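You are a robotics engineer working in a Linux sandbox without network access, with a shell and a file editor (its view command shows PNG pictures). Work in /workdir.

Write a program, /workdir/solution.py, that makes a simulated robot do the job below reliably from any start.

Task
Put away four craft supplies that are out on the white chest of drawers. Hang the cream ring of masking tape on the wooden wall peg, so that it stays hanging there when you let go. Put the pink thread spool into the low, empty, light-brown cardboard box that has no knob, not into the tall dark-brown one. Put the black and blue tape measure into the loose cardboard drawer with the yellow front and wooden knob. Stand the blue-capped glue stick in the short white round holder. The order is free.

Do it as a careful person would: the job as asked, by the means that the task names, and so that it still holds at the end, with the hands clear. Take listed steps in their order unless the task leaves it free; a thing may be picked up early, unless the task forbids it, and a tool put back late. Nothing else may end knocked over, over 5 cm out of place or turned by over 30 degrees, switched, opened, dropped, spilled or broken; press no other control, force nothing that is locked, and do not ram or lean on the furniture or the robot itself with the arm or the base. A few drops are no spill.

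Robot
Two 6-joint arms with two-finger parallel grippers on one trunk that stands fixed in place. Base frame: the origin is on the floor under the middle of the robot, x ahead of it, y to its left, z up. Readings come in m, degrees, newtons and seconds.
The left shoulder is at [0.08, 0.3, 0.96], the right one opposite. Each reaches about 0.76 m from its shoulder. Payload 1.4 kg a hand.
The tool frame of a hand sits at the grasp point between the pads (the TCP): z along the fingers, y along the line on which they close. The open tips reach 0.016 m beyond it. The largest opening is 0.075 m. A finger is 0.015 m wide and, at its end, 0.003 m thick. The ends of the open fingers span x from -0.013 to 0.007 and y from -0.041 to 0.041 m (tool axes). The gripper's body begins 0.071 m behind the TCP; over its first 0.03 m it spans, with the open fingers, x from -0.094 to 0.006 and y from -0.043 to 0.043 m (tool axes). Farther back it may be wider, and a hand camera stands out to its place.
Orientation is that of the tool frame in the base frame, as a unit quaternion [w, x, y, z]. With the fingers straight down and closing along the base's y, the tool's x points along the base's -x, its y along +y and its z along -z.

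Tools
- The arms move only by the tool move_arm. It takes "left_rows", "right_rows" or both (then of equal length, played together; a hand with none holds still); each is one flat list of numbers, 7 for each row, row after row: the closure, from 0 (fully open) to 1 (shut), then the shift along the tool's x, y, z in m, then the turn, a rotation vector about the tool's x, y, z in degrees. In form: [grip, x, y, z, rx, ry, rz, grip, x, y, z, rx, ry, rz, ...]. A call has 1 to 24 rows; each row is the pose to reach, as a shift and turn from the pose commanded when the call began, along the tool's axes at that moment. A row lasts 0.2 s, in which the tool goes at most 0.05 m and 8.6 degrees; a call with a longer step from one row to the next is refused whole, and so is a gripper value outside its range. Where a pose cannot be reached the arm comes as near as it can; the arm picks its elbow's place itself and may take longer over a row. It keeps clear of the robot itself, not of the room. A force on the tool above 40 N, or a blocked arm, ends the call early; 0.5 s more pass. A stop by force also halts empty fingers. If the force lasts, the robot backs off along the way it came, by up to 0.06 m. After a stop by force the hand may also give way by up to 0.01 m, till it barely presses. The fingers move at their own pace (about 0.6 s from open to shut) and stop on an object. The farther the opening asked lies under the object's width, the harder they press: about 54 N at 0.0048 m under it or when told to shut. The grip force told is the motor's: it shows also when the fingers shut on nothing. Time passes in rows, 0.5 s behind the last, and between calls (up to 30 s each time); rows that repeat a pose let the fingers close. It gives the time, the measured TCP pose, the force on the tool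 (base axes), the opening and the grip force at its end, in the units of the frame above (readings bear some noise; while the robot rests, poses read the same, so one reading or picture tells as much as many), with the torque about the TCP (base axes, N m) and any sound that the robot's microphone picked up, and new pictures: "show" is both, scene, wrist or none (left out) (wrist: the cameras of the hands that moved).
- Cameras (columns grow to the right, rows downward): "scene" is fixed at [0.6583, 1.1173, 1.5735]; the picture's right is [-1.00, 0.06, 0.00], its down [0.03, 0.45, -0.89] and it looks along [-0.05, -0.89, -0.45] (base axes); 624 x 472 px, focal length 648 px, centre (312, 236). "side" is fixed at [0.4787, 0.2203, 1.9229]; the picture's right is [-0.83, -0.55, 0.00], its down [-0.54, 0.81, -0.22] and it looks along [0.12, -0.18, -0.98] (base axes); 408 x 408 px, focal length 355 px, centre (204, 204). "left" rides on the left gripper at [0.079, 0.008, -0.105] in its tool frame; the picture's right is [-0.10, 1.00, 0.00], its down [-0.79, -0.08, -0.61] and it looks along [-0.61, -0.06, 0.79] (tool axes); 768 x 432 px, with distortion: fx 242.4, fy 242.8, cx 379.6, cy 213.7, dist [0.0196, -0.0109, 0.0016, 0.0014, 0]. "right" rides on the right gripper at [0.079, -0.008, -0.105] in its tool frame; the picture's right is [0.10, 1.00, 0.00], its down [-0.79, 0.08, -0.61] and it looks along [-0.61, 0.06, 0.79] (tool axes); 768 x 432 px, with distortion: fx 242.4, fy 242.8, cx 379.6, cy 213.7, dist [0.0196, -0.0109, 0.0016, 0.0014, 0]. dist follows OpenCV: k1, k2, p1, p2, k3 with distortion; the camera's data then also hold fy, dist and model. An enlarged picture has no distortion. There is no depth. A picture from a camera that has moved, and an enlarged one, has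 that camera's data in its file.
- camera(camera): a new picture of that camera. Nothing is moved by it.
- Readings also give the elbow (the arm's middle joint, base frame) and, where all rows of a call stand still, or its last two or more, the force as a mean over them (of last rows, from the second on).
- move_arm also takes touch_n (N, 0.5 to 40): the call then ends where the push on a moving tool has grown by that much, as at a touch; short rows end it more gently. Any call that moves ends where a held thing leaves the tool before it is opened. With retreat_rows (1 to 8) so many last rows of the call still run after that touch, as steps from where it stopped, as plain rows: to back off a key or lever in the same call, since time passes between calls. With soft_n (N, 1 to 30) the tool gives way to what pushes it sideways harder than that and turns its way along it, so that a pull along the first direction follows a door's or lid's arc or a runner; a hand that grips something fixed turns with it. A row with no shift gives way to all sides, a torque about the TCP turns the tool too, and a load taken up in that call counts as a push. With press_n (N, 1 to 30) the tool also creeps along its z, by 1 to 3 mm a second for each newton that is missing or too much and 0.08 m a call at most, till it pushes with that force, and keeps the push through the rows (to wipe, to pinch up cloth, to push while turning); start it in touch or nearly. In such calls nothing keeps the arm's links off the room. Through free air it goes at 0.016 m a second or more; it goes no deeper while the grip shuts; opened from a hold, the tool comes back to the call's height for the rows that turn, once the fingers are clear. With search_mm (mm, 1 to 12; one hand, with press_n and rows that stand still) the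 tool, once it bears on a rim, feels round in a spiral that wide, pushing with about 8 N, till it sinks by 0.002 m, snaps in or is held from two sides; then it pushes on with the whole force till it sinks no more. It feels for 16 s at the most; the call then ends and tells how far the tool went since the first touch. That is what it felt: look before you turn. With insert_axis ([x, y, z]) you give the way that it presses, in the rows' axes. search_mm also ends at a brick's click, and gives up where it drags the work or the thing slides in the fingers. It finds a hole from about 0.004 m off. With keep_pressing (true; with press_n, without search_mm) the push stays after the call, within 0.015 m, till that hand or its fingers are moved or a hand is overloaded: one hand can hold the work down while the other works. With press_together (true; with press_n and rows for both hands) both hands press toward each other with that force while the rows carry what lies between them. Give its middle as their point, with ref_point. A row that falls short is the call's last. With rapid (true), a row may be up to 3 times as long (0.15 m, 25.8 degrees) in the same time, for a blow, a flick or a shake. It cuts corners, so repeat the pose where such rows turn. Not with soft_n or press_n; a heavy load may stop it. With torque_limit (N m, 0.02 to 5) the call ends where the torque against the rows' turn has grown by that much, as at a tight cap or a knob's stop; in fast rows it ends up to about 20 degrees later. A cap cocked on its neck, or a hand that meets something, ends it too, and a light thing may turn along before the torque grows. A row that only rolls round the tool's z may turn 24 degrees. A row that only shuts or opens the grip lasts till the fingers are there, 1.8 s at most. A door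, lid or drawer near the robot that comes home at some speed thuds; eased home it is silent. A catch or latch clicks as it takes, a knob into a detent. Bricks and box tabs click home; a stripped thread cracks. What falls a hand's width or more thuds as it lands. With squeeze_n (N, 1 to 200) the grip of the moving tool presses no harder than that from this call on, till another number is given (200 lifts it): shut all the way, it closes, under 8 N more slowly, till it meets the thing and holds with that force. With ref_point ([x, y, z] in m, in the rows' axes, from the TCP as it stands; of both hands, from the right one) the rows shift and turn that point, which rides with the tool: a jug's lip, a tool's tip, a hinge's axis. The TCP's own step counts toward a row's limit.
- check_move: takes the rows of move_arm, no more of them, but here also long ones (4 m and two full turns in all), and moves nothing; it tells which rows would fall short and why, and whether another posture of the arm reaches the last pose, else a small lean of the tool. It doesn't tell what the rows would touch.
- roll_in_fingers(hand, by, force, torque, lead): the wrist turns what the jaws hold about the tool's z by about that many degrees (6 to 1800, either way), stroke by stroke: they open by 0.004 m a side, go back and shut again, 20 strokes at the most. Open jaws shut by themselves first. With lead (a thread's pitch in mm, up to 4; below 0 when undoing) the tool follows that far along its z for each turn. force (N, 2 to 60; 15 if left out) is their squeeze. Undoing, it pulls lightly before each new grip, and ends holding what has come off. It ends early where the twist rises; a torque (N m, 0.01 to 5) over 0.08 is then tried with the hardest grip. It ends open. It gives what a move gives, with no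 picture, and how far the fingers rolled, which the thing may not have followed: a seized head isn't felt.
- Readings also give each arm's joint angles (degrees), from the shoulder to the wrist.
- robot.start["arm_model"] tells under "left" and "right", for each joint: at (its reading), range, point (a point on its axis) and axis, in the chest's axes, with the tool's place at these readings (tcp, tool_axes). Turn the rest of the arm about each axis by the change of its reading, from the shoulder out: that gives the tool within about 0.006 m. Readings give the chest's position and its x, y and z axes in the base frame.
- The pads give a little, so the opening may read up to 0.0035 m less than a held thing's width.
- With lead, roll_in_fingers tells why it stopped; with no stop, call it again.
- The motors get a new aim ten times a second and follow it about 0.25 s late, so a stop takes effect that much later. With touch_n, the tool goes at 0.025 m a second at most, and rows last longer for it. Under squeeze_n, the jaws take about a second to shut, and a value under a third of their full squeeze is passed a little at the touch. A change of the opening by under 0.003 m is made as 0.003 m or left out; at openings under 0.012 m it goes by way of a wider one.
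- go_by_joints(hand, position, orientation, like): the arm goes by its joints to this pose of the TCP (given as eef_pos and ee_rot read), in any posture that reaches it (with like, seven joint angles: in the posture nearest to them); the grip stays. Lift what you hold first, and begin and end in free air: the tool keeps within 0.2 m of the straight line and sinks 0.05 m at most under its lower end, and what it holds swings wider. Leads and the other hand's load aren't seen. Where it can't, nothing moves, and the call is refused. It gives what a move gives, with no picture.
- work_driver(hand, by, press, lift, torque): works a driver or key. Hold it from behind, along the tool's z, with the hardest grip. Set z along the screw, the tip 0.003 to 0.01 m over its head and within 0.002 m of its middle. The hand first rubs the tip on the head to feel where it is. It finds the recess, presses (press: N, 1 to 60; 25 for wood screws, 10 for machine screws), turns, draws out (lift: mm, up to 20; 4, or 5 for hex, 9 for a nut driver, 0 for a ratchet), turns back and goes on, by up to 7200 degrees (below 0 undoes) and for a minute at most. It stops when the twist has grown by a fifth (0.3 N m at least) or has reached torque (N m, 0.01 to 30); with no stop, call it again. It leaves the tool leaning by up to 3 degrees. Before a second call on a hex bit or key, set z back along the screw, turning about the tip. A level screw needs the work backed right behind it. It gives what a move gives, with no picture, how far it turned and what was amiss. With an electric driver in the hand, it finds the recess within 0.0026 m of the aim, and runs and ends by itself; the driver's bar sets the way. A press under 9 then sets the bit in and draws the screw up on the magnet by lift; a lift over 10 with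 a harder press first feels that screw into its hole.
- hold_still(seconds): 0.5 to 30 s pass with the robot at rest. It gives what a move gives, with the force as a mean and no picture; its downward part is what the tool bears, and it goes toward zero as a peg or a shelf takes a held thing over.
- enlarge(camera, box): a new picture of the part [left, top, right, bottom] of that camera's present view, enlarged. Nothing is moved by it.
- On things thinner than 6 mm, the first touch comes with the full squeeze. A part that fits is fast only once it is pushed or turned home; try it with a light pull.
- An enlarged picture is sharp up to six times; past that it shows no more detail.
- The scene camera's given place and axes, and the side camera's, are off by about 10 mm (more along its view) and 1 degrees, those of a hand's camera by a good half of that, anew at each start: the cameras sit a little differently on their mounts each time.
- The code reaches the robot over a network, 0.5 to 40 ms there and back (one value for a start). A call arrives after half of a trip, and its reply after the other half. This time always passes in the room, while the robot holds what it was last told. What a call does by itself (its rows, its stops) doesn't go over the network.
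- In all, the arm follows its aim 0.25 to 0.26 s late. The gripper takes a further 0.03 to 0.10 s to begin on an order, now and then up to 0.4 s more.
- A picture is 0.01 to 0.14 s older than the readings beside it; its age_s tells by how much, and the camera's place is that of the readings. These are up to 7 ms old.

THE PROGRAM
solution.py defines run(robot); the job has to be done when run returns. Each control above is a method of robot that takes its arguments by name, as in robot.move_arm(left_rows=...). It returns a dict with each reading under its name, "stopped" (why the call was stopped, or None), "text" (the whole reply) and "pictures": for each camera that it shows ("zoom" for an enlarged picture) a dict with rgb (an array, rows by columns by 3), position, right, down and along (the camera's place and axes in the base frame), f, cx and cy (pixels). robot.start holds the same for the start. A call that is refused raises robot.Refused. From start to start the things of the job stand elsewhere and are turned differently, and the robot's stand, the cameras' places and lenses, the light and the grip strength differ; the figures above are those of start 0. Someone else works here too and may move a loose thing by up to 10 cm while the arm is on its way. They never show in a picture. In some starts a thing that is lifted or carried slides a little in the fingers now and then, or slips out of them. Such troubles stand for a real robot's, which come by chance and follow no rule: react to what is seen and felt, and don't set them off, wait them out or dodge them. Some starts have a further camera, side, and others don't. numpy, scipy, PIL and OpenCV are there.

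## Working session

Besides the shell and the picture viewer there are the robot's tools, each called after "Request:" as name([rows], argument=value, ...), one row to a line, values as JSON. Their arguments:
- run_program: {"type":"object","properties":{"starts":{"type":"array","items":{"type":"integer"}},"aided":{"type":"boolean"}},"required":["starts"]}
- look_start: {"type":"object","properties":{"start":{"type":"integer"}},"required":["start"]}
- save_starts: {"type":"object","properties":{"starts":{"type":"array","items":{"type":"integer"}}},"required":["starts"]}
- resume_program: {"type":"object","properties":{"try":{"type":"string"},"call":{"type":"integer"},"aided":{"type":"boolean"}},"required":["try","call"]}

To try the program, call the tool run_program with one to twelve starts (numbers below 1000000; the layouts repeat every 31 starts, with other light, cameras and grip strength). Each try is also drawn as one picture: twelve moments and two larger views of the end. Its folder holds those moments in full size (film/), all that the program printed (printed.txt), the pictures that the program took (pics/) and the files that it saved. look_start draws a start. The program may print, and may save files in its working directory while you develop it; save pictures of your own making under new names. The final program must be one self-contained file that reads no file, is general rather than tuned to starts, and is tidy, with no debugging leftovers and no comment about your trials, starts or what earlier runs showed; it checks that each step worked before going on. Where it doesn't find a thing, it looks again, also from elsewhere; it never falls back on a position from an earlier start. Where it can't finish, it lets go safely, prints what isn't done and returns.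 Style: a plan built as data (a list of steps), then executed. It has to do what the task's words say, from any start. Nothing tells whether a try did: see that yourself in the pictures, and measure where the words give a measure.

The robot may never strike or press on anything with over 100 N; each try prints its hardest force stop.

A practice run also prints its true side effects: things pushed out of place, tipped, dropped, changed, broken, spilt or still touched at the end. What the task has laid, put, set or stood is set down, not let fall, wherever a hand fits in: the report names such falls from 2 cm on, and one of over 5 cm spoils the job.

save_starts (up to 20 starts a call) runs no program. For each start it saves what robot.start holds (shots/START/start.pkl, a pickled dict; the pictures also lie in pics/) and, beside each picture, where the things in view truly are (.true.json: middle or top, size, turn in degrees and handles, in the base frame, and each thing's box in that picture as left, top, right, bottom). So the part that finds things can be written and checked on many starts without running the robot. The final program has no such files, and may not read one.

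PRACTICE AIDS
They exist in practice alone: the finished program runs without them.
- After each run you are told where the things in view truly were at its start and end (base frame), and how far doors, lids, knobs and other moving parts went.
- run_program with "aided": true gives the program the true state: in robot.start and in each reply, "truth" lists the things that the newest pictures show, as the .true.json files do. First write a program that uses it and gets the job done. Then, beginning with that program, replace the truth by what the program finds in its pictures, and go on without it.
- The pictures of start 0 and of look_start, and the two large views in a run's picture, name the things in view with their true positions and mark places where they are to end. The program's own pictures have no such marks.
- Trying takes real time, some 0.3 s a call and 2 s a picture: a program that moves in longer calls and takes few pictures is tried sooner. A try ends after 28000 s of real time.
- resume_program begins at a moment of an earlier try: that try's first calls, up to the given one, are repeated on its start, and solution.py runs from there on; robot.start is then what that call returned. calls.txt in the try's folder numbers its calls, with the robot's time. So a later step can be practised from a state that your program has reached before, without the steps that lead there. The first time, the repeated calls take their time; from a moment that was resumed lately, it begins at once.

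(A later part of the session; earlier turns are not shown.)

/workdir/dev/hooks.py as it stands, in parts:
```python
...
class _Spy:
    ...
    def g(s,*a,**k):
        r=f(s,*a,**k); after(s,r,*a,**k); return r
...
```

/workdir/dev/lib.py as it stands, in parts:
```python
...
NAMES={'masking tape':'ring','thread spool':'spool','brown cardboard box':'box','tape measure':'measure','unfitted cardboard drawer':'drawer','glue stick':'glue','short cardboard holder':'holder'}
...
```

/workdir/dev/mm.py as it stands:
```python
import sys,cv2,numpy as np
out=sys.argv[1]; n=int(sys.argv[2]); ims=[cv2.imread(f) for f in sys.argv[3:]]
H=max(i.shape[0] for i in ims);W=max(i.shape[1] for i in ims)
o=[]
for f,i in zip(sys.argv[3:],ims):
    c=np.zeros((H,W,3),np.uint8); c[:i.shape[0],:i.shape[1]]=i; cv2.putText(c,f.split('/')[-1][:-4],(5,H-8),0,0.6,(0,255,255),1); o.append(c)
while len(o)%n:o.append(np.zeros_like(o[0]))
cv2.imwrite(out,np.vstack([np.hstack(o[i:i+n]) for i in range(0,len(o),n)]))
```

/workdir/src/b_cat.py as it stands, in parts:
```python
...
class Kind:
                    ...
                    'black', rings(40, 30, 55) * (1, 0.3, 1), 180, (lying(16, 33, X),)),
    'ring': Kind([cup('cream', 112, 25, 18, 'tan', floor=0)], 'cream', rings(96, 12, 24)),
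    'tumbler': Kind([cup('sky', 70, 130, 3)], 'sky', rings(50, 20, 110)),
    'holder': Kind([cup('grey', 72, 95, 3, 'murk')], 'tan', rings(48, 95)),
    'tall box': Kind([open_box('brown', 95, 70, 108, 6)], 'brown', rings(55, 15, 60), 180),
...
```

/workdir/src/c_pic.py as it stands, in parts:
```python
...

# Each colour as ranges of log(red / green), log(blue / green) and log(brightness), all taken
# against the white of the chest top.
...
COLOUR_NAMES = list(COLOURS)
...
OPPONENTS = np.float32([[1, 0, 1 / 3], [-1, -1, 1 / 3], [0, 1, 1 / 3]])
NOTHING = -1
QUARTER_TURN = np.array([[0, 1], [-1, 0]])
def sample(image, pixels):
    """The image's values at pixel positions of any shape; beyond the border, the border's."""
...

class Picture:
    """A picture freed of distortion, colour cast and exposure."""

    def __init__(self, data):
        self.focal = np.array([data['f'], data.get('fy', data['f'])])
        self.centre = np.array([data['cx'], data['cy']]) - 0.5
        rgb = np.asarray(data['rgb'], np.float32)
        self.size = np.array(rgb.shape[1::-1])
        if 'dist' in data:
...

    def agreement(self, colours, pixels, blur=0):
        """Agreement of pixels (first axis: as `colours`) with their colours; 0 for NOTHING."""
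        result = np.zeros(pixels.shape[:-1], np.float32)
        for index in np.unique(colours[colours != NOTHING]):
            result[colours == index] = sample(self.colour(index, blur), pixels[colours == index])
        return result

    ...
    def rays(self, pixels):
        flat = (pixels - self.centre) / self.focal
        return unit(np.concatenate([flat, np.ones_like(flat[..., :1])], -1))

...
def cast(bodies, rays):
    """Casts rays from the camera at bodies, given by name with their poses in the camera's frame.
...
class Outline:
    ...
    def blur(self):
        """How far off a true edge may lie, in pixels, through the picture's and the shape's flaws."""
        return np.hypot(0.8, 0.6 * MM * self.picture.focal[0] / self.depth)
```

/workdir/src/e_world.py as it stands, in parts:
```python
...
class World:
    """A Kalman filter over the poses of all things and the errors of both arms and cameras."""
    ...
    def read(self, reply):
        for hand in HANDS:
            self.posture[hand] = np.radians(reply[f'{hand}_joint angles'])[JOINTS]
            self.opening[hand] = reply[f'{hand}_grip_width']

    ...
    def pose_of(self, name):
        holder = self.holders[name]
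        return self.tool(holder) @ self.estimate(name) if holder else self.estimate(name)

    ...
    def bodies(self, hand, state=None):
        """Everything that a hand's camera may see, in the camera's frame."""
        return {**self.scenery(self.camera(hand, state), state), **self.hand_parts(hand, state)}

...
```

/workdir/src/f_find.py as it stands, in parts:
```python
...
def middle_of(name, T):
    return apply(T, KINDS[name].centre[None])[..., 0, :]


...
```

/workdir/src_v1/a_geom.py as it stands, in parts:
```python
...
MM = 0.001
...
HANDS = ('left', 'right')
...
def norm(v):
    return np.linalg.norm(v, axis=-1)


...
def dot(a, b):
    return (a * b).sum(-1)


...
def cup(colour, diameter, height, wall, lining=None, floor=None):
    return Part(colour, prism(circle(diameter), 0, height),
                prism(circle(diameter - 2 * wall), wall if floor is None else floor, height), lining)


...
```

```bash
cd /workdir/runs && grep -B1 "peg is not" 008_start53/dev.txt 008_start4/dev.txt | grep -v SETB | cut -c1-170; grep -B2 "is not where" 008_start34/dev.txt 008_start32/dev.txt  008_start5/dev.txt| grep -v "off\|^--\|rows" | cut -c1-190; grep "PLAN spool" 008_start34/dev.txt; ls 008_start31/look* | wc -l
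```

```text
008_start53/dev.txt-[ 90] LOOK #117 spo 0.8/0.22 tum 0.5/0.53 box 0.6/0.58 peg 0.8/0.40
--
008_start53/dev.txt-[120] LOOK #194 *rin 0.7/0.31(1 -1 -1|91/91) !peg 0.5/0.05
--
008_start53/dev.txt-[124] LOOK #210 *rin 0.8/0.32(0 -4 -2|91/91) !peg 0.5/0.06
--
008_start53/dev.txt-[126] LOOK #217 *rin 0.8/0.09(0 -3 -2|89/88) !peg 0.7/0.06
--
008_start53/dev.txt-[129] LOOK #225 *rin 0.8/0.06(0 -4 -1|90/89) !peg 0.7/0.04
--
008_start4/dev.txt-[ 28] LOOK #34 spo 0.7/0.26 glu 0.9/0.37 *mea 0.7/0.09(-2 -0 1|2/2) rin 0.8/0.15 hol 0.7/0.48 dra 0.5/0.49 box 0.7/0.52
008_start34/dev.txt-[ 64]    put drawer [ 168.5 -212.1   27.5] tilt 0 ()
008_start34/dev.txt-[ 64] LOOK #112 box 0.4/0.44
008_start34/dev.txt:[ 64] SETBACK the drawer is not where it was
008_start34/dev.txt-[ 90]    put drawer [  77.8 -163.    27.5] tilt 0 ()
008_start34/dev.txt-[ 90] LOOK #117 spo 0.5/0.32 mea 0.5/0.09 rin 0.9/0.16 tum 0.7/0.35 hol 0.7/0.29 tal 0.5/0.50 dra 0.6/0.29(15 -4 0|0/0) box 0.5/0.41 sta 1.0/0.16
008_start34/dev.txt:[ 90] SETBACK the drawer is not where it was
008_start34/dev.txt-[ 97] LOOK #125 spo 0.4/0.31 mea 0.3/0.13 !rin 0.7/0.06 tum 0.6/0.24
008_start34/dev.txt:[ 97] SETBACK the ring is not where it was
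008_start34/dev.txt-[106] LOOK #141 spo 0.4/0.28 !rin 0.7/0.07 tum 0.5/0.19
008_start34/dev.txt:[106] SETBACK the ring is not where it was
008_start34/dev.txt-[115] LOOK #156 spo 0.6/0.34 mea 0.3/0.10 !rin 0.7/0.05 tum 0.6/0.34 box 0.3/0.39
008_start34/dev.txt:[115] SETBACK the ring is not where it was
008_start32/dev.txt-[ 62] LOOK #91 !spo 0.8/0.05 box 0.3/0.67 sta 0.7/0.13
008_start32/dev.txt:[ 62] SETBACK the spool is not where it was
008_start32/dev.txt-[ 71] LOOK #107 !spo 0.8/0.04 tum 0.3/0.51 sta 0.5/0.10
008_start32/dev.txt:[ 71] SETBACK the spool is not where it was
008_start5/dev.txt-[ 57]    put spool [  65.9 -245.2   20. ] tilt 0 ()
008_start5/dev.txt-[ 57] LOOK #89 spo 0.4/0.40 mea 0.3/0.47 tum 0.4/0.53 box 0.6/0.65
008_start5/dev.txt:[ 57] SETBACK the spool is not where it was
[ 54] PLAN spool left 133.5
[ 58] PLAN spool right 56.8
[ 58] PLAN spool left 123.0
[ 61] PLAN spool right 5.6 [ 0.  0. 28.] pitch -47 gap 10 lean 0 [-2.8 -9.5  5.1  0. ]
[ 65] PLAN spool left 110.1
[ 68] PLAN spool right 116.1
[ 68] PLAN spool left 111.1
[ 71] PLAN spool right 117.1
[ 72] PLAN spool left 98.9
[ 76] PLAN spool right 116.6
[ 76] PLAN spool left 104.0
[ 79] PLAN spool right 116.2
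[ 79] PLAN spool left 95.2
[ 83] PLAN spool right 117.3
73
```

```bash
cd /workdir/runs && python ../dev/mm.py ../view/a.png 2 008_start31/look_092.jpg 008_start31/look_206.jpg 008_start53/look_194.jpg 008_start53/look_225.jpg 008_start34/look_112.jpg 008_start34/look_117.jpg 008_start34/look_125.jpg 008_start32/look_091.jpg
```

```text
(no output)
```

View /workdir/view/a.png

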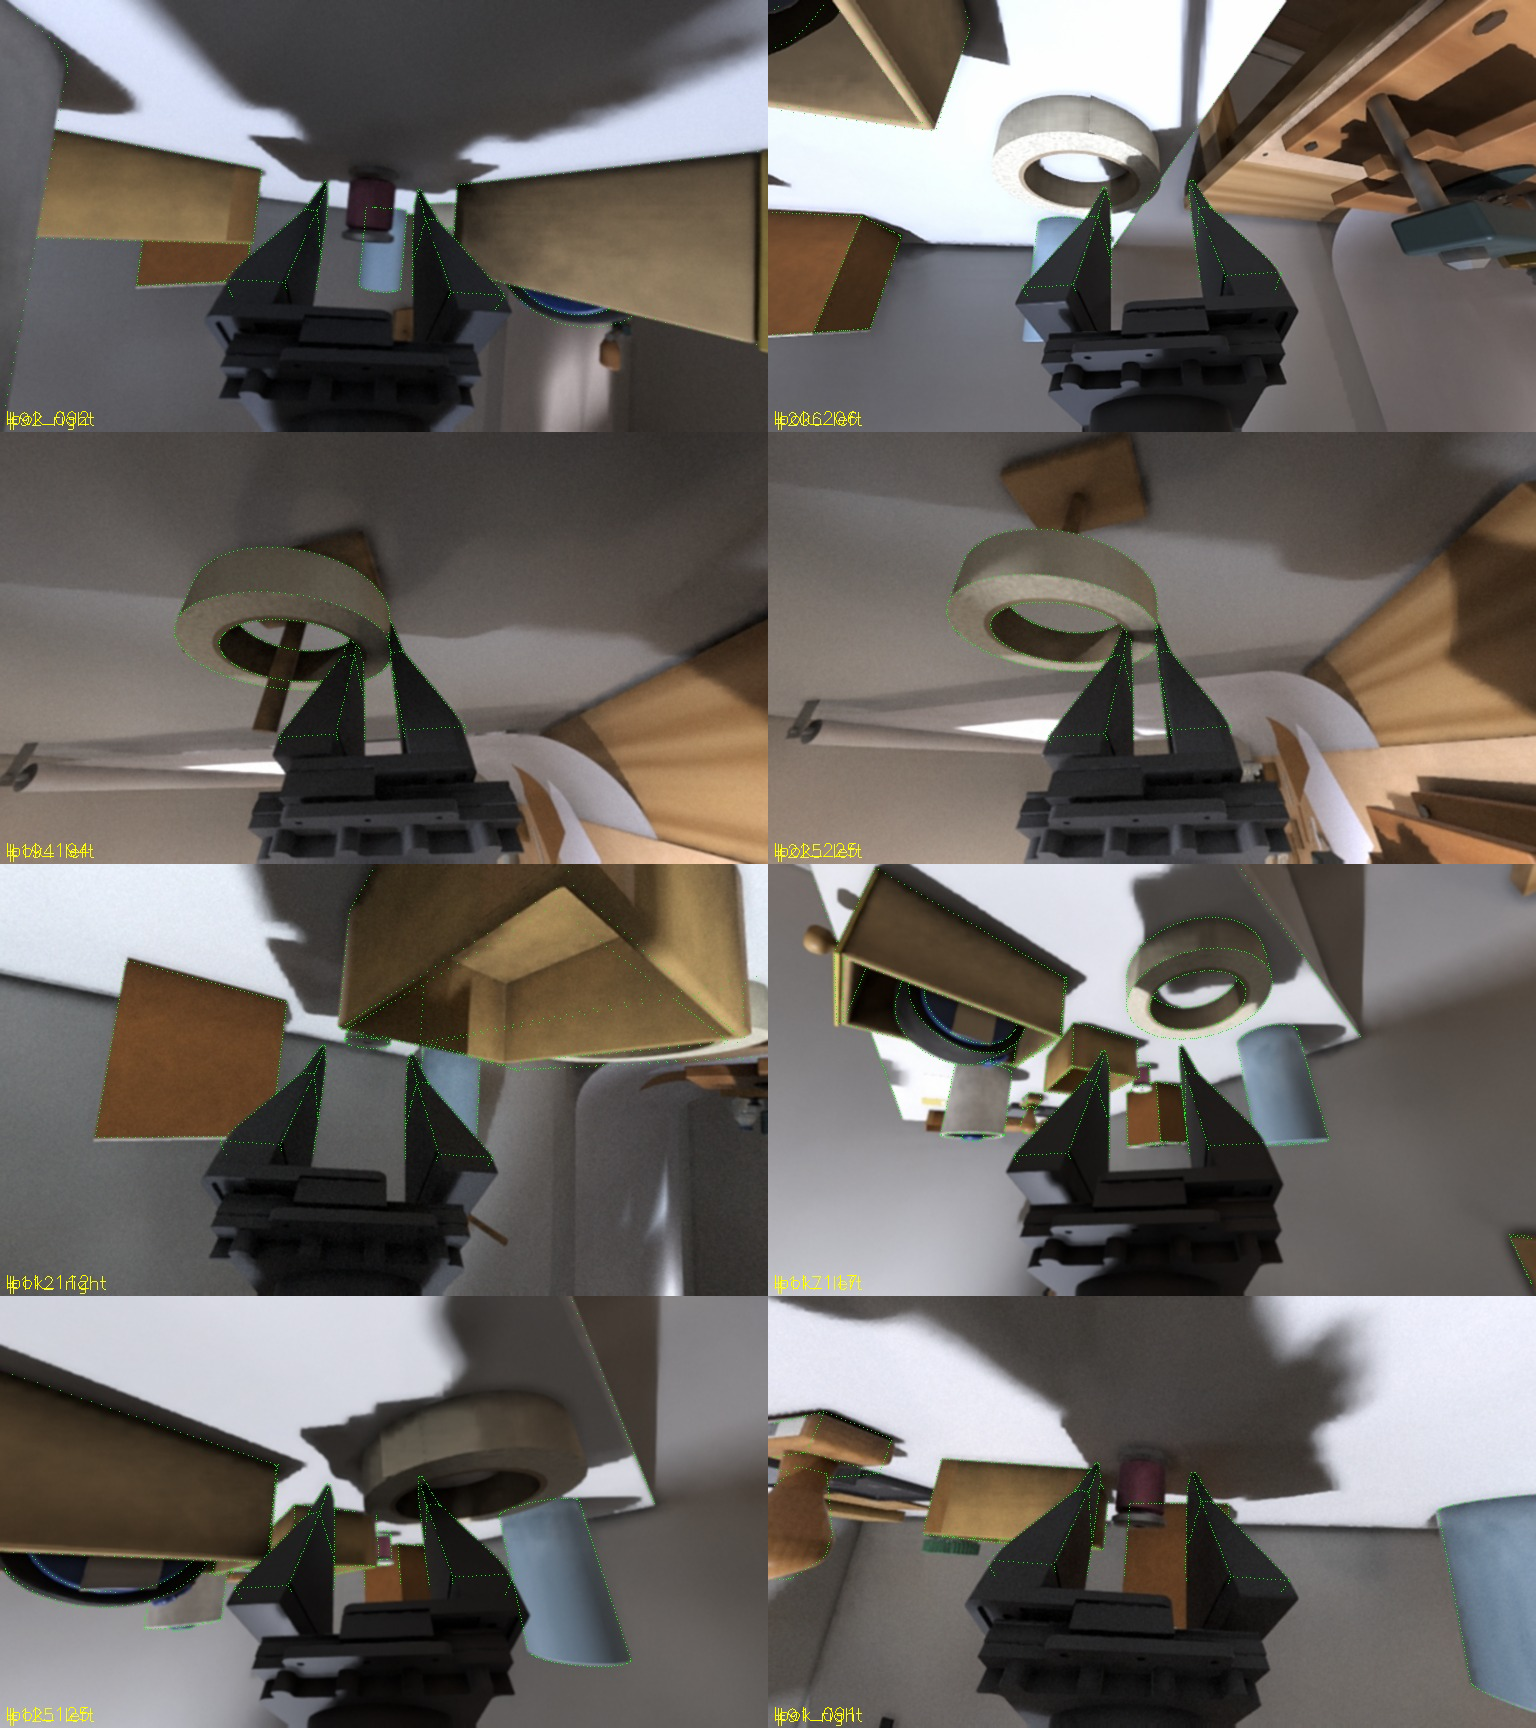

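```bash
cd /workdir && cat > dev/replay.py <<'E'
exec(open('/workdir/dev/lib.py').read())
import copy
class Run:
    def __init__(s,d):
        s.d=d if d.startswith('/') else '/workdir/runs/'+d; s.L=pickle.load(open(s.d+'/log.pkl','rb')); s.S=pickle.load(open(s.d+'/snap.pkl','rb')); s.start=s.L[0][2]
        s.looks=sorted(n for n in s.S if n>0 and -n in s.S); s.w0=World(s.start)
        pegs=[t['top'] for _,_,o in s.L for t in o.get('truth') or [] if t['name']=='wall peg']
        s.origin=np.array(pegs[0])-[0.792,0.255,1.121]+[0.368,0.1785,0.84] if pegs else None
    def world(s,n):
        w=copy.copy(s.w0); w.__dict__=dict(copy.deepcopy(s.w0.__dict__)); w.__dict__.update(copy.deepcopy(s.S[n])); return w
    def data(s,n):
        h=s.L[n][1]['camera']; return h,s.L[n][2]['pictures'][h]
    def truth(s,n):
        out={}
        for t in s.L[n][2].get('truth') or []:
            k=NAMES.get(t['name'],{'rubber stamp':'stamp'}.get(t['name']))
            if k and 'centre' in t: out[k]=dict(c=np.array(t['centre'])-s.origin,yaw=t['yaw'],tilt=t['tilt'])
        return out
    def survey(s):
        last=s.start
        for n,(t,k,o) in enumerate(s.L[:s.looks[0]]):
            if 'left_joint angles' in o: last=o
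            if t=='camera': yield n,last
E
cat > dev/t_expo.py <<'E'
exec(open('/workdir/dev/replay.py').read())
for d in sys.argv[1:]:
    R=Run(d); print(d)
    for n in R.looks[::2]:
        h,D=R.data(n); w=R.world(-n); p=Picture(D); B=w.bodies(h)
        px=np.mgrid[4:768:8,4:432:8].reshape(2,-1).T.astype(float); dep,col,own=cast(B,p.rays(px)); rgb=sample(p.rgb,px)
        c=rgb[own==0]; 
        t=np.log(p.rgb+10)@OPPONENTS; wp=(t-p.tone)[0,0]
        def ch(v): return '%3.0f %5.2f %5.2f'%(v.mean(),np.log(v[0]/v[1]),np.log(v[2]/v[1]))
        s='  #%3d %s mean%4.0f wp%s '%(n,h[0],p.rgb.mean(),wp)
        if len(c)>100:
            m=c.mean(1); hi=c[(m>np.percentile(m,70))&(m<np.percentile(m,85))].mean(0); lo=c[(m>np.percentile(m,5))&(m<np.percentile(m,12))].mean(0); s+='lit '+ch(hi)+' shade '+ch(lo)
        print(s,'| palm',ch(np.median(p.rgb[350:420,300:460].reshape(-1,3),0)))
E
export OMP_NUM_THREADS=1 OPENBLAS_NUM_THREADS=1; (ulimit -v 2500000; timeout 400 python dev/t_expo.py 008_start53 008_start4)
cat > dev/t_moves.py <<'E'
exec(open('/workdir/dev/replay.py').read())
for d in sys.argv[1:]:
    R=Run(d); last={}; print(d)
    for n in R.looks:
        w=R.world(n)
        for k,t in R.truth(n).items():
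            if k in last and not w.holders.get(k) and not last[k][2] and norm(t['c']-last[k][1])>0.0025: print('  ',k,'between',last[k][0],n,last[k][1]/MM,t['c']/MM,t['tilt'])
            last[k]=n,t['c'],w.holders.get(k)
E
(ulimit -v 2500000; timeout 400 python dev/t_moves.py $(ls runs | grep 008))
```

```text
008_start53
  # 20 l mean 112 wp[-0.005  0.046  5.444] lit 215 -0.00  0.05 shade  71  0.09 -0.06 | palm  35  0.05 -0.01
  # 26 l mean 100 wp[-0.005  0.045  5.419] lit 214 -0.01  0.05 shade  66  0.08 -0.05 | palm  30  0.04  0.00
  # 31 l mean 108 wp[-0.005  0.046  5.439] lit 214 -0.01  0.05 shade  70  0.07 -0.03 | palm  33  0.04 -0.01
  # 39 l mean  99 wp[-0.004  0.045  5.416] lit 213 -0.00  0.05 shade  65  0.07 -0.02 | palm  31  0.04 -0.01
  # 45 l mean  99 wp[0.016 0.022 5.387] lit 176 -0.01  0.05 shade  47  0.12 -0.07 | palm  23  0.08 -0.05
  # 52 l mean 109 wp[0.02  0.017 5.538] lit 212 -0.00  0.05 shade  46  0.10 -0.09 | palm  29  0.09 -0.05
  # 61 l mean 108 wp[0.019 0.019 5.509] lit 198 -0.00  0.05 shade  57  0.06 -0.03 | palm  26  0.09 -0.05
  # 68 r mean 109 wp[0.003 0.039 5.489] lit 230  0.00  0.04 shade  76  0.08 -0.04 | palm  25  0.05  0.00
  # 77 r mean 110 wp[0.003 0.039 5.488] lit 229  0.00  0.04 shade  82  0.12 -0.11 | palm  25  0.05  0.01
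  # 81 r mean 129 wp[0.01  0.035 5.577] lit 253  0.00  0.01 shade  70  0.00  0.07 | palm  29  0.04  0.01
  # 88 r mean 111 wp[0.003 0.039 5.423] lit 213  0.00  0.04 shade  64 -0.00  0.04 | palm  20  0.06  0.01
  # 95 r mean 100 wp[0.005 0.038 5.463] lit 224  0.00  0.04 shade  75  0.10 -0.04 | palm  25  0.05 -0.00
  #104 r mean 106 wp[0.008 0.037 5.525] lit 232  0.00  0.04 shade  74  0.09 -0.05 | palm  26  0.05  0.00
  #112 r mean 105 wp[0.011 0.033 5.484] lit 232  0.00  0.04 shade  70  0.09 -0.06 | palm  28  0.05 -0.01
  #121 r mean 118 wp[ 0.043 -0.022  5.573] lit 253  0.00  0.00 shade  80  0.09 -0.06 | palm  32  0.05 -0.00
  #128 r mean  92 wp[0.002 0.042 5.492] lit 219  0.00  0.04 shade  65  0.09 -0.06 | palm  27  0.04  0.02
  #133 r mean 124 wp[0.001 0.042 5.515] lit 236  0.00  0.04 shade 105 -0.14 -0.07 | palm  26  0.05  0.01
  #140 r mean 126 wp[0.003 0.041 5.505] lit 235  0.00  0.04 shade  83  0.08 -0.07 | palm  27  0.04  0.01
  #150 r mean 131 wp[0.001 0.04  5.56 ] lit 249  0.00  0.03 shade 111 -0.04 -0.11 | palm  28  0.04  0.01
  #159 l mean 104 wp[0.    0.038 5.501] lit 221 -0.01  0.05 shade  57  0.09 -0.07 | palm  35  0.05 -0.01
  #168 l mean 102 wp[-0.001  0.043  5.436] lit 206 -0.01  0.05 shade  39  0.13 -0.13 | palm  32  0.05 -0.01
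  #175 l mean 108 wp[-0.007  0.047  5.383] lit 199 -0.01  0.05 shade  87  0.04 -0.01 | palm  38  0.04 -0.01
  #183 l mean 115 wp[-0.004  0.045  5.383] lit 195 -0.01  0.05 shade  79  0.06 -0.02 | palm  38  0.03  0.01
  #188 l mean  96 wp[ 0.07  -0.067  5.171]  | palm  40  0.02  0.04
  #194 l mean  88 wp[ 0.055 -0.017  5.   ]  | palm  33  0.02  0.03
  #199 l mean 110 wp[0.008 0.035 5.486] lit 227 -0.00  0.04 shade  89  0.22 -0.20 | palm  34  0.06 -0.03
  #204 l mean  97 wp[ 0.065 -0.042  5.149]  | palm  43  0.02  0.04
  #210 l mean  95 wp[ 0.054 -0.015  5.065]  | palm  36  0.02  0.03
  #215 l mean 111 wp[0.009 0.033 5.49 ] lit 231 -0.00  0.04 shade  86  0.21 -0.24 | palm  35  0.06 -0.02
  #219 l mean 113 wp[0.011 0.031 5.512] lit 239 -0.00  0.04 shade  87  0.28 -0.26 | palm  36  0.06 -0.02
  #222 l mean  85 wp[ 0.07  -0.08   5.059]  | palm  34  0.02  0.04
  #229 l mean 117 wp[0.011 0.031 5.538] lit 243 -0.00  0.04 shade  86  0.24 -0.26 | palm  37  0.06 -0.02
  #232 l mean  86 wp[ 0.067 -0.045  4.952]  | palm  31  0.07 -0.02
  #238 l mean  80 wp[ 0.063 -0.029  4.906]  | palm  28  0.07 -0.02
  #248 l mean  88 wp[ 0.069 -0.05   4.971]  | palm  32  0.08 -0.03
008_start4
  # 20 l mean  85 wp[0.017 0.054 5.36 ] lit 201  0.02  0.05 shade  56  0.11 -0.07 | palm  16  0.15 -0.06
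  # 28 l mean  83 wp[0.017 0.051 5.362] lit 201  0.02  0.05 shade  52  0.13 -0.06 | palm  17  0.13 -0.05
  # 34 l mean  91 wp[0.015 0.055 5.413] lit 210  0.02  0.06 shade  58  0.13 -0.09 | palm  16  0.14 -0.04
  # 36 l mean  95 wp[0.015 0.055 5.449] lit 218  0.02  0.06 shade  61  0.13 -0.09 | palm  17  0.13 -0.04
  # 43 l mean  87 wp[0.015 0.055 5.347] lit 198  0.01  0.06 shade  56  0.14 -0.09 | palm  14  0.14 -0.05
  # 53 l mean  88 wp[0.015 0.055 5.348] lit 197  0.01  0.06 shade  57  0.14 -0.08 | palm  14  0.14 -0.04
  # 61 r mean 102 wp[-0.005  0.028  5.515] lit 237 -0.04  0.05 shade  76  0.06 -0.02 | palm  20  0.01  0.05
  # 67 r mean 103 wp[-0.003  0.017  5.515] lit 238 -0.04  0.05 shade  81  0.05 -0.02 | palm  20  0.01  0.05
  # 71 r mean 117 wp[ 0.027 -0.033  5.546] lit 245 -0.03  0.02 shade  76  0.03 -0.03 | palm  22  0.01  0.05
  # 78 r mean 111 wp[-0.036  0.039  5.481] lit 228 -0.04  0.04 shade  70  0.04 -0.01 | palm  19  0.01  0.05
  # 84 r mean 117 wp[ 0.087 -0.077  5.546] lit 244 -0.04  0.04 shade  76  0.09 -0.08 | palm  22  0.02  0.03
  # 90 r mean  90 wp[-0.035  0.076  5.333] lit 195 -0.04  0.08 shade  56  0.04 -0.00 | palm  14  0.02  0.03
  # 96 r mean 114 wp[-0.037  0.065  5.498] lit 227 -0.04  0.07 shade  69  0.06 -0.02 | palm  22  0.04  0.00
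  #101 r mean 128 wp[-0.045  0.083  5.556] lit 243 -0.04  0.05 shade  77  0.05 -0.02 | palm  24  0.02  0.03
  #110 r mean 115 wp[-0.038  0.062  5.491] lit 225 -0.04  0.07 shade  69  0.08 -0.05 | palm  22  0.04  0.01
  #118 l mean  97 wp[0.015 0.053 5.368] lit 204  0.02  0.05 shade 148  0.02  0.05 | palm  18  0.12 -0.00
  #125 l mean  98 wp[0.014 0.054 5.368] lit 204  0.01  0.06 shade  66  0.10 -0.05 | palm  18  0.14 -0.03
  #129 l mean  99 wp[ 0.072 -0.025  5.093]  | palm  24  0.08  0.00
  #134 l mean  96 wp[ 0.079 -0.018  5.109]  | palm  23  0.09  0.01
008_start2
008_start31
008_start32
008_start34
008_start39
008_start4
008_start5
   spool between 84 89 [ 152.  -248.5   20. ] [  66.  -244.5   20. ] 0
008_start53
   measure between 26 30 [ 55.  -74.5  33. ] [ 47.  -70.5  33. ] 1
   box between 143 150 [ 272.  -393.5   25. ] [ 269.  -393.5   25. ] 0
   ring between 163 168 [207.  -95.5  12. ] [184.  -90.5  12. ] 0
```

```bash
cd /workdir && cat > dev/t_pix.py <<'E'
exec(open('/workdir/dev/replay.py').read())
out=[]; rng=np.random.default_rng(0)
for d in sys.argv[2:]:
    R=Run(d); white={}
    for h in HANDS:
        px=[]
        for n,_ in R.survey():
            hh,D=R.data(n)
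            if hh==h: px.append(Picture(D).rgb[::3,::3].reshape(-1,3))
        px=np.vstack(px); t=np.log(px+10)@OPPONENTS; ok=(norm(t[:,:2])<0.25)&(px.max(1)<248); b=px[ok&(t[:,2]>np.percentile(t[ok,2],90))]; white[h]=np.median(b,0)
    print(d,white,flush=True)
    for n in R.looks:
        h,D=R.data(n); w=R.world(-n); w.missing=set(); T=R.truth(n); p=Picture(D)
        good={'chest','peg','tumbler','tall box','finger+','finger-'}
        for k in T:
            if k in w.anchors and norm(middle_of(k,w.pose_of(k))-T[k]['c']+(k=='drawer')*0.008*w.pose_of(k)[:3,0])<0.005: good.add(k)
        B=w.bodies(h); g=np.mgrid[0:432:3,0:768:3][::-1].transpose(1,2,0).astype(float); dep,col,own=cast(B,p.rays(g.reshape(-1,2)))
        lab=(own*32+col).reshape(g.shape[:2]); flat=(ndimage.maximum_filter(lab,3)==ndimage.minimum_filter(lab,3)).ravel(); rgb=p.rgb[::3,::3].reshape(-1,3)
        for l in np.unique(lab.ravel()[flat]):
            if l<0: continue
            k=list(B)[l//32]
            if k not in good: continue
            i=np.flatnonzero(flat&(lab.ravel()==l)); i=rng.choice(i,min(len(i),60),replace=False)
            out.append((d,n,h,k,COLOUR_NAMES[l%32],rgb[i].copy(),white[h]))
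pickle.dump(out,open(sys.argv[1],'wb'))
E
export OMP_NUM_THREADS=1 OPENBLAS_NUM_THREADS=1; (ulimit -v 2000000; timeout 500 python dev/t_pix.py view/pixA.pkl 008_start2 008_start31 008_start32 008_start34) & (ulimit -v 2000000; timeout 500 python dev/t_pix.py view/pixB.pkl 008_start39 008_start4 008_start5 008_start53); wait; python -c "import matplotlib; print(matplotlib.__version__)"
```

```text
008_start39 {'left': array([211.242, 214.272, 223.396], dtype=float32), 'right': array([193.186, 200.427, 214.075], dtype=float32)}
008_start2 {'left': array([221.769, 220.912, 222.447], dtype=float32), 'right': array([227.267, 229.813, 234.084], dtype=float32)}
008_start4 {'left': array([232.388, 221.713, 218.622], dtype=float32), 'right': array([209.071, 217.047, 235.056], dtype=float32)}
008_start31 {'left': array([210.403, 210.731, 228.082], dtype=float32), 'right': array([204.011, 211.525, 230.552], dtype=float32)}
008_start5 {'left': array([213.754, 213.383, 224.847], dtype=float32), 'right': array([211.941, 219.201, 236.075], dtype=float32)}
008_start32 {'left': array([201.954, 204.113, 209.818], dtype=float32), 'right': array([223.855, 224.674, 234.552], dtype=float32)}
008_start53 {'left': array([211.294, 209.276, 217.328], dtype=float32), 'right': array([225.479, 223.718, 232.729], dtype=float32)}
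008_start34 {'left': array([209.323, 209.682, 216.837], dtype=float32), 'right': array([220.015, 226.24 , 234.468], dtype=float32)}Traceback (most recent call last):
  File "<string>", line 1, in <module>
    import matplotlib; print(matplotlib.__version__)
    ^^^^^^^^^^^^^^^^^
ModuleNotFoundError: No module named 'matplotlib'
```

```bash
cd /workdir && cat > dev/t_pixplot.py <<'E'
import pickle,numpy as np,cv2,collections,sys
def load(files):
    D=sum([pickle.load(open(f,'rb')) for f in files],[]); W={}
    for key in {(d[0],d[2]) for d in D}:
        c=np.vstack([d[5] for d in D if (d[0],d[2])==key and d[3]=='chest']); c=c[(c.max(1)<245)&(c.mean(1)>170)]; W[key]=np.median(c,0); W[key]*=220/W[key].mean()
    G=collections.defaultdict(list)
    for d in D: G[d[3][:6],d[4]].append(np.column_stack([d[5],np.tile(W[d[0],d[2]],(len(d[5]),1))]))
    return {k:np.vstack(v) for k,v in G.items()},W
def tone(a,off=10):
    l=np.log(a[:,:3]/a[:,3:]*220+off)-np.log(220+off); return np.column_stack([l[:,0]-l[:,1],l[:,2]-l[:,1],l.mean(1)])
if __name__=='__main__':
    G,W=load(sys.argv[1:]); ims=[]
    for k in sorted(G,key=lambda k:k[::-1]):
        t=tone(G[k]); im=np.zeros((230,300,3),np.float32)
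        for ch,c in((0,2),(1,0)):
            H=np.histogram2d(-t[:,ch],t[:,2],bins=(230,300),range=((-0.9,0.9),(-3,0.3)))[0]; H=cv2.GaussianBlur(H,(0,0),0.8); v=np.clip(H/np.percentile(H[H>0.05],95),0,1)**0.6*255; im[...,c]+=v; im[...,1]+=v*(0.55 if c==0 else 0.15)
        for y in(-.6,-.4,-.2,0,.2,.4,.6): im[int(115-y*230/1.8),::3 if y else 1]+=70
        for x in(-2,-1,0): im[::3,int((x+3)*300/3.3)]+=70
        im=im.clip(0,255).astype(np.uint8); im[0]=im[:,0]=120; cv2.putText(im,'%s %s'%k,(4,14),0,0.5,(255,255,255),1); ims.append(im)
    while len(ims)%5: ims.append(ims[0]*0)
    cv2.imwrite('view/a.png',np.vstack([np.hstack(ims[i:i+5]) for i in range(0,len(ims),5)]))
E
python dev/t_pixplot.py view/pixA.pkl view/pixB.pkl
```

```text
(no output)
```

View /workdir/view/a.png

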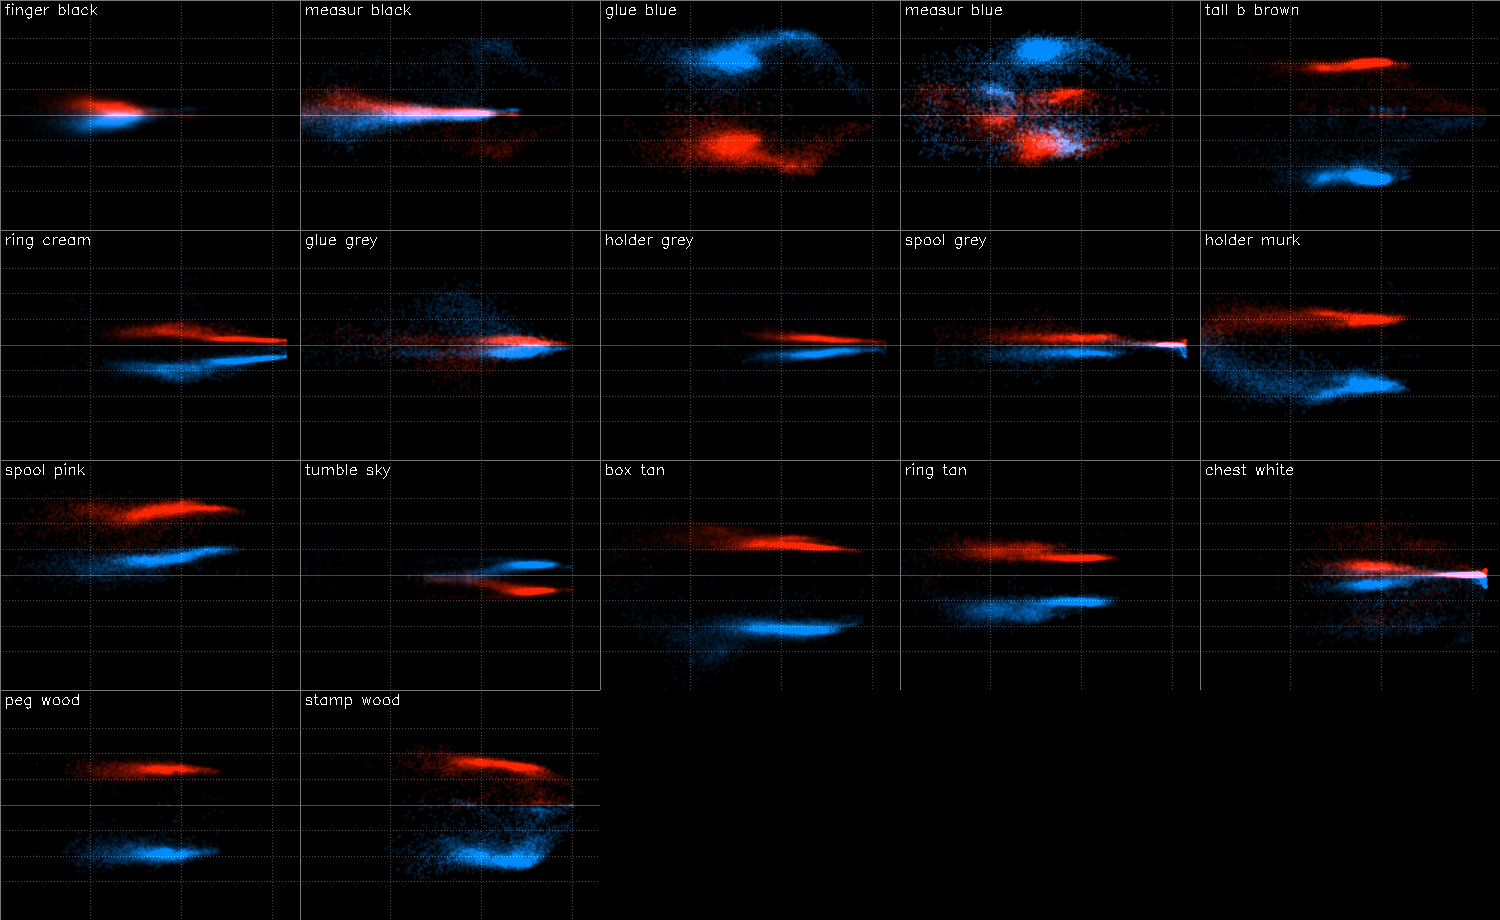

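```bash
cd /workdir && cat > dev/t_pixtab.py <<'E'
import sys; sys.path.insert(0,'dev')
from t_pixplot import *
G,W=load(sys.argv[1:])
for k in sorted(G,key=lambda k:k[::-1]):
    t=tone(G[k]); wa=(t[:,0]-t[:,1])/2; ti=(t[:,0]+t[:,1])/2; s='%-13s'%(' '.join(k))
    for b in np.arange(-2.8,0.3,0.4):
        i=np.abs(t[:,2]-b)<0.2
        if i.sum()<max(60,0.008*len(t)): continue
        x=np.column_stack([wa[i],ti[i]]); m=np.median(x,0); j=np.linalg.norm(x-m,axis=1)<0.2
        if j.sum()<20: continue
        m=np.median(x[j],0); sd=1.48*np.median(np.abs(x[j]-m),0)
        s+=' | %.1f %d%%: %.0f±%.0f %.0f±%.0f'%(b,100*i.mean(),m[0]*100,sd[0]*100,m[1]*100,sd[1]*100)
    print(s)
E
python dev/t_pixtab.py view/pixA.pkl view/pixB.pkl
```

```text
finger black  | -2.4 3%: 7±4 1±3 | -2.0 37%: 6±3 0±2 | -1.6 57%: 3±2 0±2 | -1.2 2%: 1±3 1±1
measur black  | -2.8 6%: 4±4 1±4 | -2.4 13%: 6±4 1±3 | -2.0 20%: 3±3 1±2 | -1.6 21%: 2±2 1±1 | -1.2 28%: 1±1 1±1 | -0.8 8%: -0±1 2±1
glue blue     | -2.4 1%: -36±6 10±4 | -2.0 11%: -34±6 9±3 | -1.6 52%: -34±6 10±2 | -1.2 22%: -38±10 11±2 | -0.8 9%: -49±4 11±1 | -0.4 1%: -34±11 10±2
measur blue   | -2.8 1%: 11±9 4±6 | -2.4 2%: -6±12 9±6 | -2.0 13%: -12±5 8±2 | -1.6 40%: -37±6 13±2 | -1.2 36%: -37±6 14±2 | -0.8 4%: -36±6 13±1
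tall b brown  | -2.0 1%: 42±4 -5±3 | -1.6 15%: 43±2 -6±2 | -1.2 67%: 45±2 -4±1 | -0.8 13%: 45±2 -4±1 | -0.4 1%: 9±5 0±1
ring cream    | -1.6 5%: 14±3 -4±1 | -1.2 18%: 15±3 -4±1 | -0.8 18%: 12±4 -5±1 | -0.4 32%: 9±1 -4±1 | -0.0 24%: 7±1 -3±0
glue grey     | -2.0 1%: 4±4 0±3 | -1.6 3%: 4±3 -0±3 | -1.2 8%: -8±16 4±5 | -0.8 40%: 5±2 -1±1 | -0.4 43%: 4±2 -1±1 | -0.0 1%: 2±1 -1±0
holder grey   | -1.2 5%: 8±2 -1±1 | -0.8 40%: 7±1 -1±1 | -0.4 45%: 5±1 -1±1 | -0.0 6%: 3±1 -1±0
spool grey    | -2.0 3%: 7±2 -1±2 | -1.6 10%: 6±2 -0±2 | -1.2 26%: 6±2 -0±1 | -0.8 22%: 6±1 -0±1 | -0.4 4%: 1±1 1±1 | -0.0 31%: 0±1 -0±1
holder murk   | -2.8 6%: 15±7 0±5 | -2.4 7%: 24±5 -4±5 | -2.0 9%: 26±5 -6±3 | -1.6 18%: 30±3 -6±2 | -1.2 45%: 26±3 -6±1 | -0.8 11%: 26±2 -6±1
spool pink    | -2.4 1%: 19±5 26±6 | -2.0 7%: 22±4 27±4 | -1.6 23%: 18±2 29±3 | -1.2 39%: 19±2 31±2 | -0.8 24%: 17±1 35±2 | -0.4 3%: 16±1 36±1
tumble sky    | -1.6 2%: -1±2 -2±1 | -1.2 5%: -2±3 -2±1 | -0.8 21%: -9±3 -2±1 | -0.4 69%: -10±1 -2±1 | -0.0 1%: -10±1 -2±1
box tan       | -2.0 3%: 40±8 -11±3 | -1.6 9%: 34±5 -9±2 | -1.2 27%: 33±2 -9±2 | -0.8 44%: 33±2 -10±1 | -0.4 14%: 32±1 -11±1
ring tan      | -2.4 3%: 23±5 -4±3 | -2.0 16%: 23±3 -5±2 | -1.6 22%: 23±5 -5±1 | -1.2 34%: 17±1 -4±1 | -0.8 23%: 17±1 -4±1
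chest white   | -1.6 1%: 7±3 -0±2 | -1.2 14%: 7±2 -0±1 | -0.8 8%: 5±3 -0±1 | -0.4 6%: -0±1 0±1 | -0.0 68%: 0±1 -0±0
peg wood      | -2.0 6%: 32±4 -5±2 | -1.6 21%: 33±4 -5±2 | -1.2 55%: 33±2 -5±1 | -0.8 15%: 32±2 -5±1
stamp wood    | -1.6 3%: 37±8 -2±3 | -1.2 24%: 36±3 -3±2 | -0.8 38%: 37±3 -5±2 | -0.4 31%: 35±5 -6±2 | -0.0 1%: 13±12 -0±1
```

```bash
cd /workdir && cat > dev/t_white.py <<'E'
exec(open('/workdir/dev/replay.py').read())
sys.path.insert(0,'dev'); import t_pixplot as tp
G,W=tp.load(['view/pixA.pkl','view/pixB.pkl'])
def wt(v): l=np.log(v); return np.stack([(l[...,0]-l[...,2])/2,(l[...,0]+l[...,2])/2-l[...,1]],-1)*100
for d in sorted({k[0] for k in W}):
    R=Run(d)
    for h in HANDS:
        px=np.vstack([cv2.blur(D['rgb'],(5,5))[::3,::3].reshape(-1,3) for hh,D in (R.data(n) for n,_ in R.survey()) if hh==h]).astype(float)
        clip=np.mean(px.max(1)>245)/np.mean(px.mean(1)>150)
        px=px[(px.max(1)<245)&(px.min(1)>130)]; c=wt(px); out=[]
        for q in (15,30,50):
            lim=np.percentile(c[:,0],q); near=np.abs(c[:,0]-lim)<1; out.append(wt(px[near].mean(0))-wt(W[d,h]))
        print(d,h[0],'clip %.2f n %d'%(clip,len(px)),wt(W[d,h]).round(1),np.round(out,1).tolist())
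E
export OMP_NUM_THREADS=1 OPENBLAS_NUM_THREADS=1; (ulimit -v 2500000; timeout 500 python dev/t_white.py)
```

```text
008_start2 l clip 0.07 n 15168 [-1.5  0.2] [[0.4, 0.1], [0.6, 0.1], [1.4, 0.1]]
008_start2 r clip 0.42 n 7765 [-1.8  0.2] [[0.0, 0.1], [0.1, 0.1], [0.1, 0.1]]
008_start31 l clip 0.31 n 23178 [-6.5  2.7] [[0.6, 0.5], [1.2, 0.4], [3.5, 0.2]]
008_start31 r clip 0.50 n 6634 [-6.9  2.9] [[-0.2, 0.0], [-0.0, -0.0], [1.8, -0.3]]
008_start32 l clip 0.00 n 16355 [-2.1  0.8] [[0.3, -0.0], [0.4, -0.0], [0.5, -0.0]]
008_start32 r clip 0.13 n 11480 [-2.6  2.1] [[0.1, -0.1], [0.1, -0.1], [0.1, -0.1]]
008_start34 l clip 0.05 n 17094 [-2.   1.6] [[0.1, 0.1], [0.2, 0.1], [0.2, 0.1]]
008_start34 r clip 0.43 n 7292 [-3.3  0.3] [[-0.2, 0.2], [-0.1, 0.2], [-0.1, 0.2]]
008_start39 l clip 0.21 n 17646 [-5.3  1.1] [[0.9, 0.3], [1.0, 0.2], [1.1, 0.2]]
008_start39 r clip 0.00 n 12918 [-5.5  1.6] [[-0.1, 0.1], [-0.0, 0.1], [-0.0, 0.1]]
008_start4 l clip 0.19 n 17763 [-2.   3.6] [[1.3, -0.1], [1.4, -0.1], [2.0, -0.3]]
008_start4 r clip 0.17 n 13096 [-5.1  1.3] [[-1.2, 0.9], [-1.1, 0.9], [-0.9, 0.9]]
008_start5 l clip 0.15 n 21657 [-3.9  2.7] [[0.7, 0.1], [0.9, 0.1], [2.1, 0.0]]
008_start5 r clip 0.33 n 9943 [-5.7  2. ] [[0.1, 0.1], [0.1, 0.1], [0.2, 0.1]]
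008_start53 l clip 0.04 n 18222 [-2.3  1.9] [[-0.1, 0.2], [0.4, 0.2], [1.1, 0.2]]
008_start53 r clip 0.36 n 11404 [-2.   2.2] [[-0.0, 0.1], [0.1, 0.1], [2.6, -0.0]]
```

```bash
cd /workdir && python - <<'E'
s=open('src/c_pic.py').read()
a=s.index("# Each colour as ranges"); b=s.index("NOTHING = -1")
s=s[:a]+'''# A pixel's tone is its brightness, warmth (red against blue) and tint (magenta against green),
# in hundredths of a logarithm, taken against the lit chest top.  Shade is warmer than light, so
# each colour is a curve: rows of brightness, warmth, tint and scatter, from dark to bright.
COLOURS = {
    'white': [(-30, 0, 0, 2), (30, 0, 0, 2)],
    'grey': [(-210, 7, -1, 3.5), (-80, 6, -0.5, 2.5), (30, 1, -0.5, 2)],
    'cream': [(-180, 15, -4, 4), (-100, 14, -4.5, 3.5), (-40, 9.5, -4, 2), (30, 6.5, -3, 1.7)],
    'tan': [(-250, 32, -10, 10), (-190, 39, -10, 8), (-140, 33, -9, 4), (-20, 32, -11, 2.5)],
    'card': [(-320, 8, 0, 9), (-240, 24, -4, 6), (-160, 27, -5.5, 5.5), (-50, 21, -5, 5)],
    'yellow': [(-200, 40, -20, 7), (-20, 42, -24, 5)],
    'blue': [(-260, -25, 8, 9), (-160, -35, 11, 7), (-70, -42, 12, 9), (-20, -30, 10, 10)],
    'sky': [(-160, -1, -2, 3), (-120, -3, -2, 3), (-70, -10, -2, 3), (10, -10, -2, 2)],
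    'pink': [(-260, 19, 22, 8), (-160, 19, 29, 6), (-30, 16, 36, 5)],
    'black': [(-320, 4, 1, 6), (-220, 6, 1, 4.5), (-100, 1, 1, 2.5)],
    'brown': [(-200, 42, -6, 5), (-70, 45, -4, 3)],
    'wood': [(-210, 32, -5, 5), (-120, 34, -4, 4), (-20, 36, -6, 4.5)],
}
COLOUR_NAMES = list(COLOURS)
TONES = np.float32([[1 / 3, 1 / 2, 1 / 2], [1 / 3, 0, -1], [1 / 3, -1 / 2, 1 / 2]]) * 100
OPPONENTS = np.float32([[1.5, 0, 1 / 3], [-1.5, -1.5, 1 / 3], [0, 1.5, 1 / 3]])
'''+s[b:]
a=s.index("class Picture:"); b=s.index("    def agreement(")
s=s[:a]+'''def colour_cast(pictures):
    """A camera's cast, from the coolest of the bright greys in its pictures: the lit chest top."""
    rgb = np.vstack([cv2.blur(data['rgb'], (5, 5))[::3, ::3].reshape(-1, 3) for data in pictures]) + 1.0
    warmth = np.log(rgb[:, 0] / rgb[:, 2])
    grey = (np.abs(warmth) < 0.22) & (rgb.max(1) < 245)
    grey &= rgb.min(1) > 0.6 * np.percentile(rgb[grey], 98)
    white = rgb[grey & (np.abs(warmth - np.percentile(warmth[grey], 15)) < 0.02)].mean(0)
    return np.float32(white / white.mean())


class Picture:
    """A picture freed of distortion and colour cast."""

    def __init__(self, data, white):
        self.focal = np.array([data['f'], data.get('fy', data['f'])])
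        self.centre = np.array([data['cx'], data['cy']]) - 0.5
        rgb = np.asarray(data['rgb'], np.float32)
        self.size = np.array(rgb.shape[1::-1])
        if 'dist' in data:
            K = np.vstack([np.column_stack([np.diag(self.focal), self.centre]), Z])
            maps = cv2.initUndistortRectifyMap(K, np.asarray(data['dist'], float), None, K, tuple(self.size), cv2.CV_32FC1)
            rgb = cv2.remap(rgb, *maps, cv2.INTER_CUBIC, borderMode=cv2.BORDER_REPLICATE).clip(0, 255)
        rgb = cv2.GaussianBlur(rgb, (0, 0), 0.6)
        self.rgb = np.where(rgb[..., 2:] > 248, rgb.mean(-1, keepdims=True), rgb / white)
        self.tone = np.log((self.rgb + 10) / 230) @ TONES
        self.level = cv2.GaussianBlur(self.rgb.mean(-1) + 10, (0, 0), 1)
        dx, dy = (cv2.Sobel(rgb @ OPPONENTS, cv2.CV_32F, i, 1 - i, scale=1 / 8) for i in (1, 0))
        self.structure = np.dstack([dot(dx, dx), 2 * dot(dx, dy), dot(dy, dy)])
        self.maps = {}

    def colour(self, index, blur=0):
        """How well each pixel agrees with a colour, from 0 to 1."""
        if (index, blur) not in self.maps:
            if blur:
                agreement = cv2.GaussianBlur(self.colour(index), (0, 0), blur)
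            else:
                brightness, warmth, tint = np.moveaxis(self.tone, -1, 0)
                levels, *curves = np.transpose(COLOURS[COLOUR_NAMES[index]])
                due_warmth, due_tint, scatter = (np.interp(brightness, levels, curve) for curve in curves)
                off = ((warmth - due_warmth) ** 2 + 3 * (tint - due_tint) ** 2) / (2.2 * scatter) ** 2
                off += ((brightness - brightness.clip(levels[0], levels[-1])) / 20) ** 2
                agreement = np.float32(1 / (1 + off ** 1.5))
            self.maps[index, blur] = agreement
        return self.maps[index, blur]

'''+s[b:]
open('src/c_pic.py','w').write(s)
s=open('src/b_cat.py').read()
s=s.replace("cup('cream', 112, 25, 18, 'tan', floor=0)","cup('cream', 112, 25, 18, 'card', floor=0)").replace("Kind([cup('grey', 72, 95, 3, 'murk')], 'tan'","Kind([cup('grey', 72, 95, 3, 'card')], 'card'")
open('src/b_cat.py','w').write(s)
s=open('dev/replay.py').read()
s=s.replace("    def world(s,n):","        s.white={h:colour_cast([D for hh,D in (s.data(n) for n,_ in s.survey()) if hh==h]) for h in HANDS}\n    def pic(s,n):\n        h,D=s.data(n); return h,Picture(D,s.white[h])\n    def world(s,n):")
open('dev/replay.py','w').write(s)
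s=open('dev/t_pix.py').read()
s=s.replace("""    R=Run(d); white={}
    for h in HANDS:
        px=[]
        for n,_ in R.survey():
            hh,D=R.data(n)
            if hh==h: px.append(Picture(D).rgb[::3,::3].reshape(-1,3))
        px=np.vstack(px); t=np.log(px+10)@OPPONENTS; ok=(norm(t[:,:2])<0.25)&(px.max(1)<248); b=px[ok&(t[:,2]>np.percentile(t[ok,2],90))]; white[h]=np.median(b,0)
    print(d,white,flush=True)
""","    R=Run(d); white=R.white\n").replace("p=Picture(D)","p=R.pic(n)[1]").replace("+(k=='drawer')*0.008*w.pose_of(k)[:3,0]","")
open('dev/t_pix.py','w').write(s)
E
sed -i 's/^for d in sys.argv\[2:\]:/for d in sys.argv[2:]:/' dev/t_pix.py
export OMP_NUM_THREADS=1 OPENBLAS_NUM_THREADS=1; (ulimit -v 2000000; timeout 500 python dev/t_pix.py view/pixA.pkl 008_start2 008_start31 008_start32 008_start34) & (ulimit -v 2000000; timeout 500 python dev/t_pix.py view/pixB.pkl 008_start39 008_start4 008_start5 008_start53); wait;  python dev/t_pixtab.py view/pixA.pkl view/pixB.pkl | grep drawer
```

```text
drawer tan    | -2.8 3%: 19±8 1±5 | -2.4 5%: 31±8 -4±5 | -2.0 5%: 31±8 -7±3 | -1.6 10%: 28±6 -7±2 | -1.2 22%: 25±3 -6±1 | -0.8 33%: 25±2 -7±1 | -0.4 18%: 24±1 -7±1
drawer wood   | -2.0 1%: 33±5 -9±4 | -1.6 6%: 34±5 -9±3 | -1.2 17%: 32±3 -9±2 | -0.8 37%: 31±3 -9±2 | -0.4 32%: 27±4 -8±2 | -0.0 2%: 21±4 -7±2
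drawer yellow | -2.0 2%: 36±3 -20±3 | -1.6 7%: 41±5 -21±3 | -1.2 22%: 41±3 -22±1 | -0.8 59%: 41±3 -23±1 | -0.4 7%: 39±1 -23±1
```

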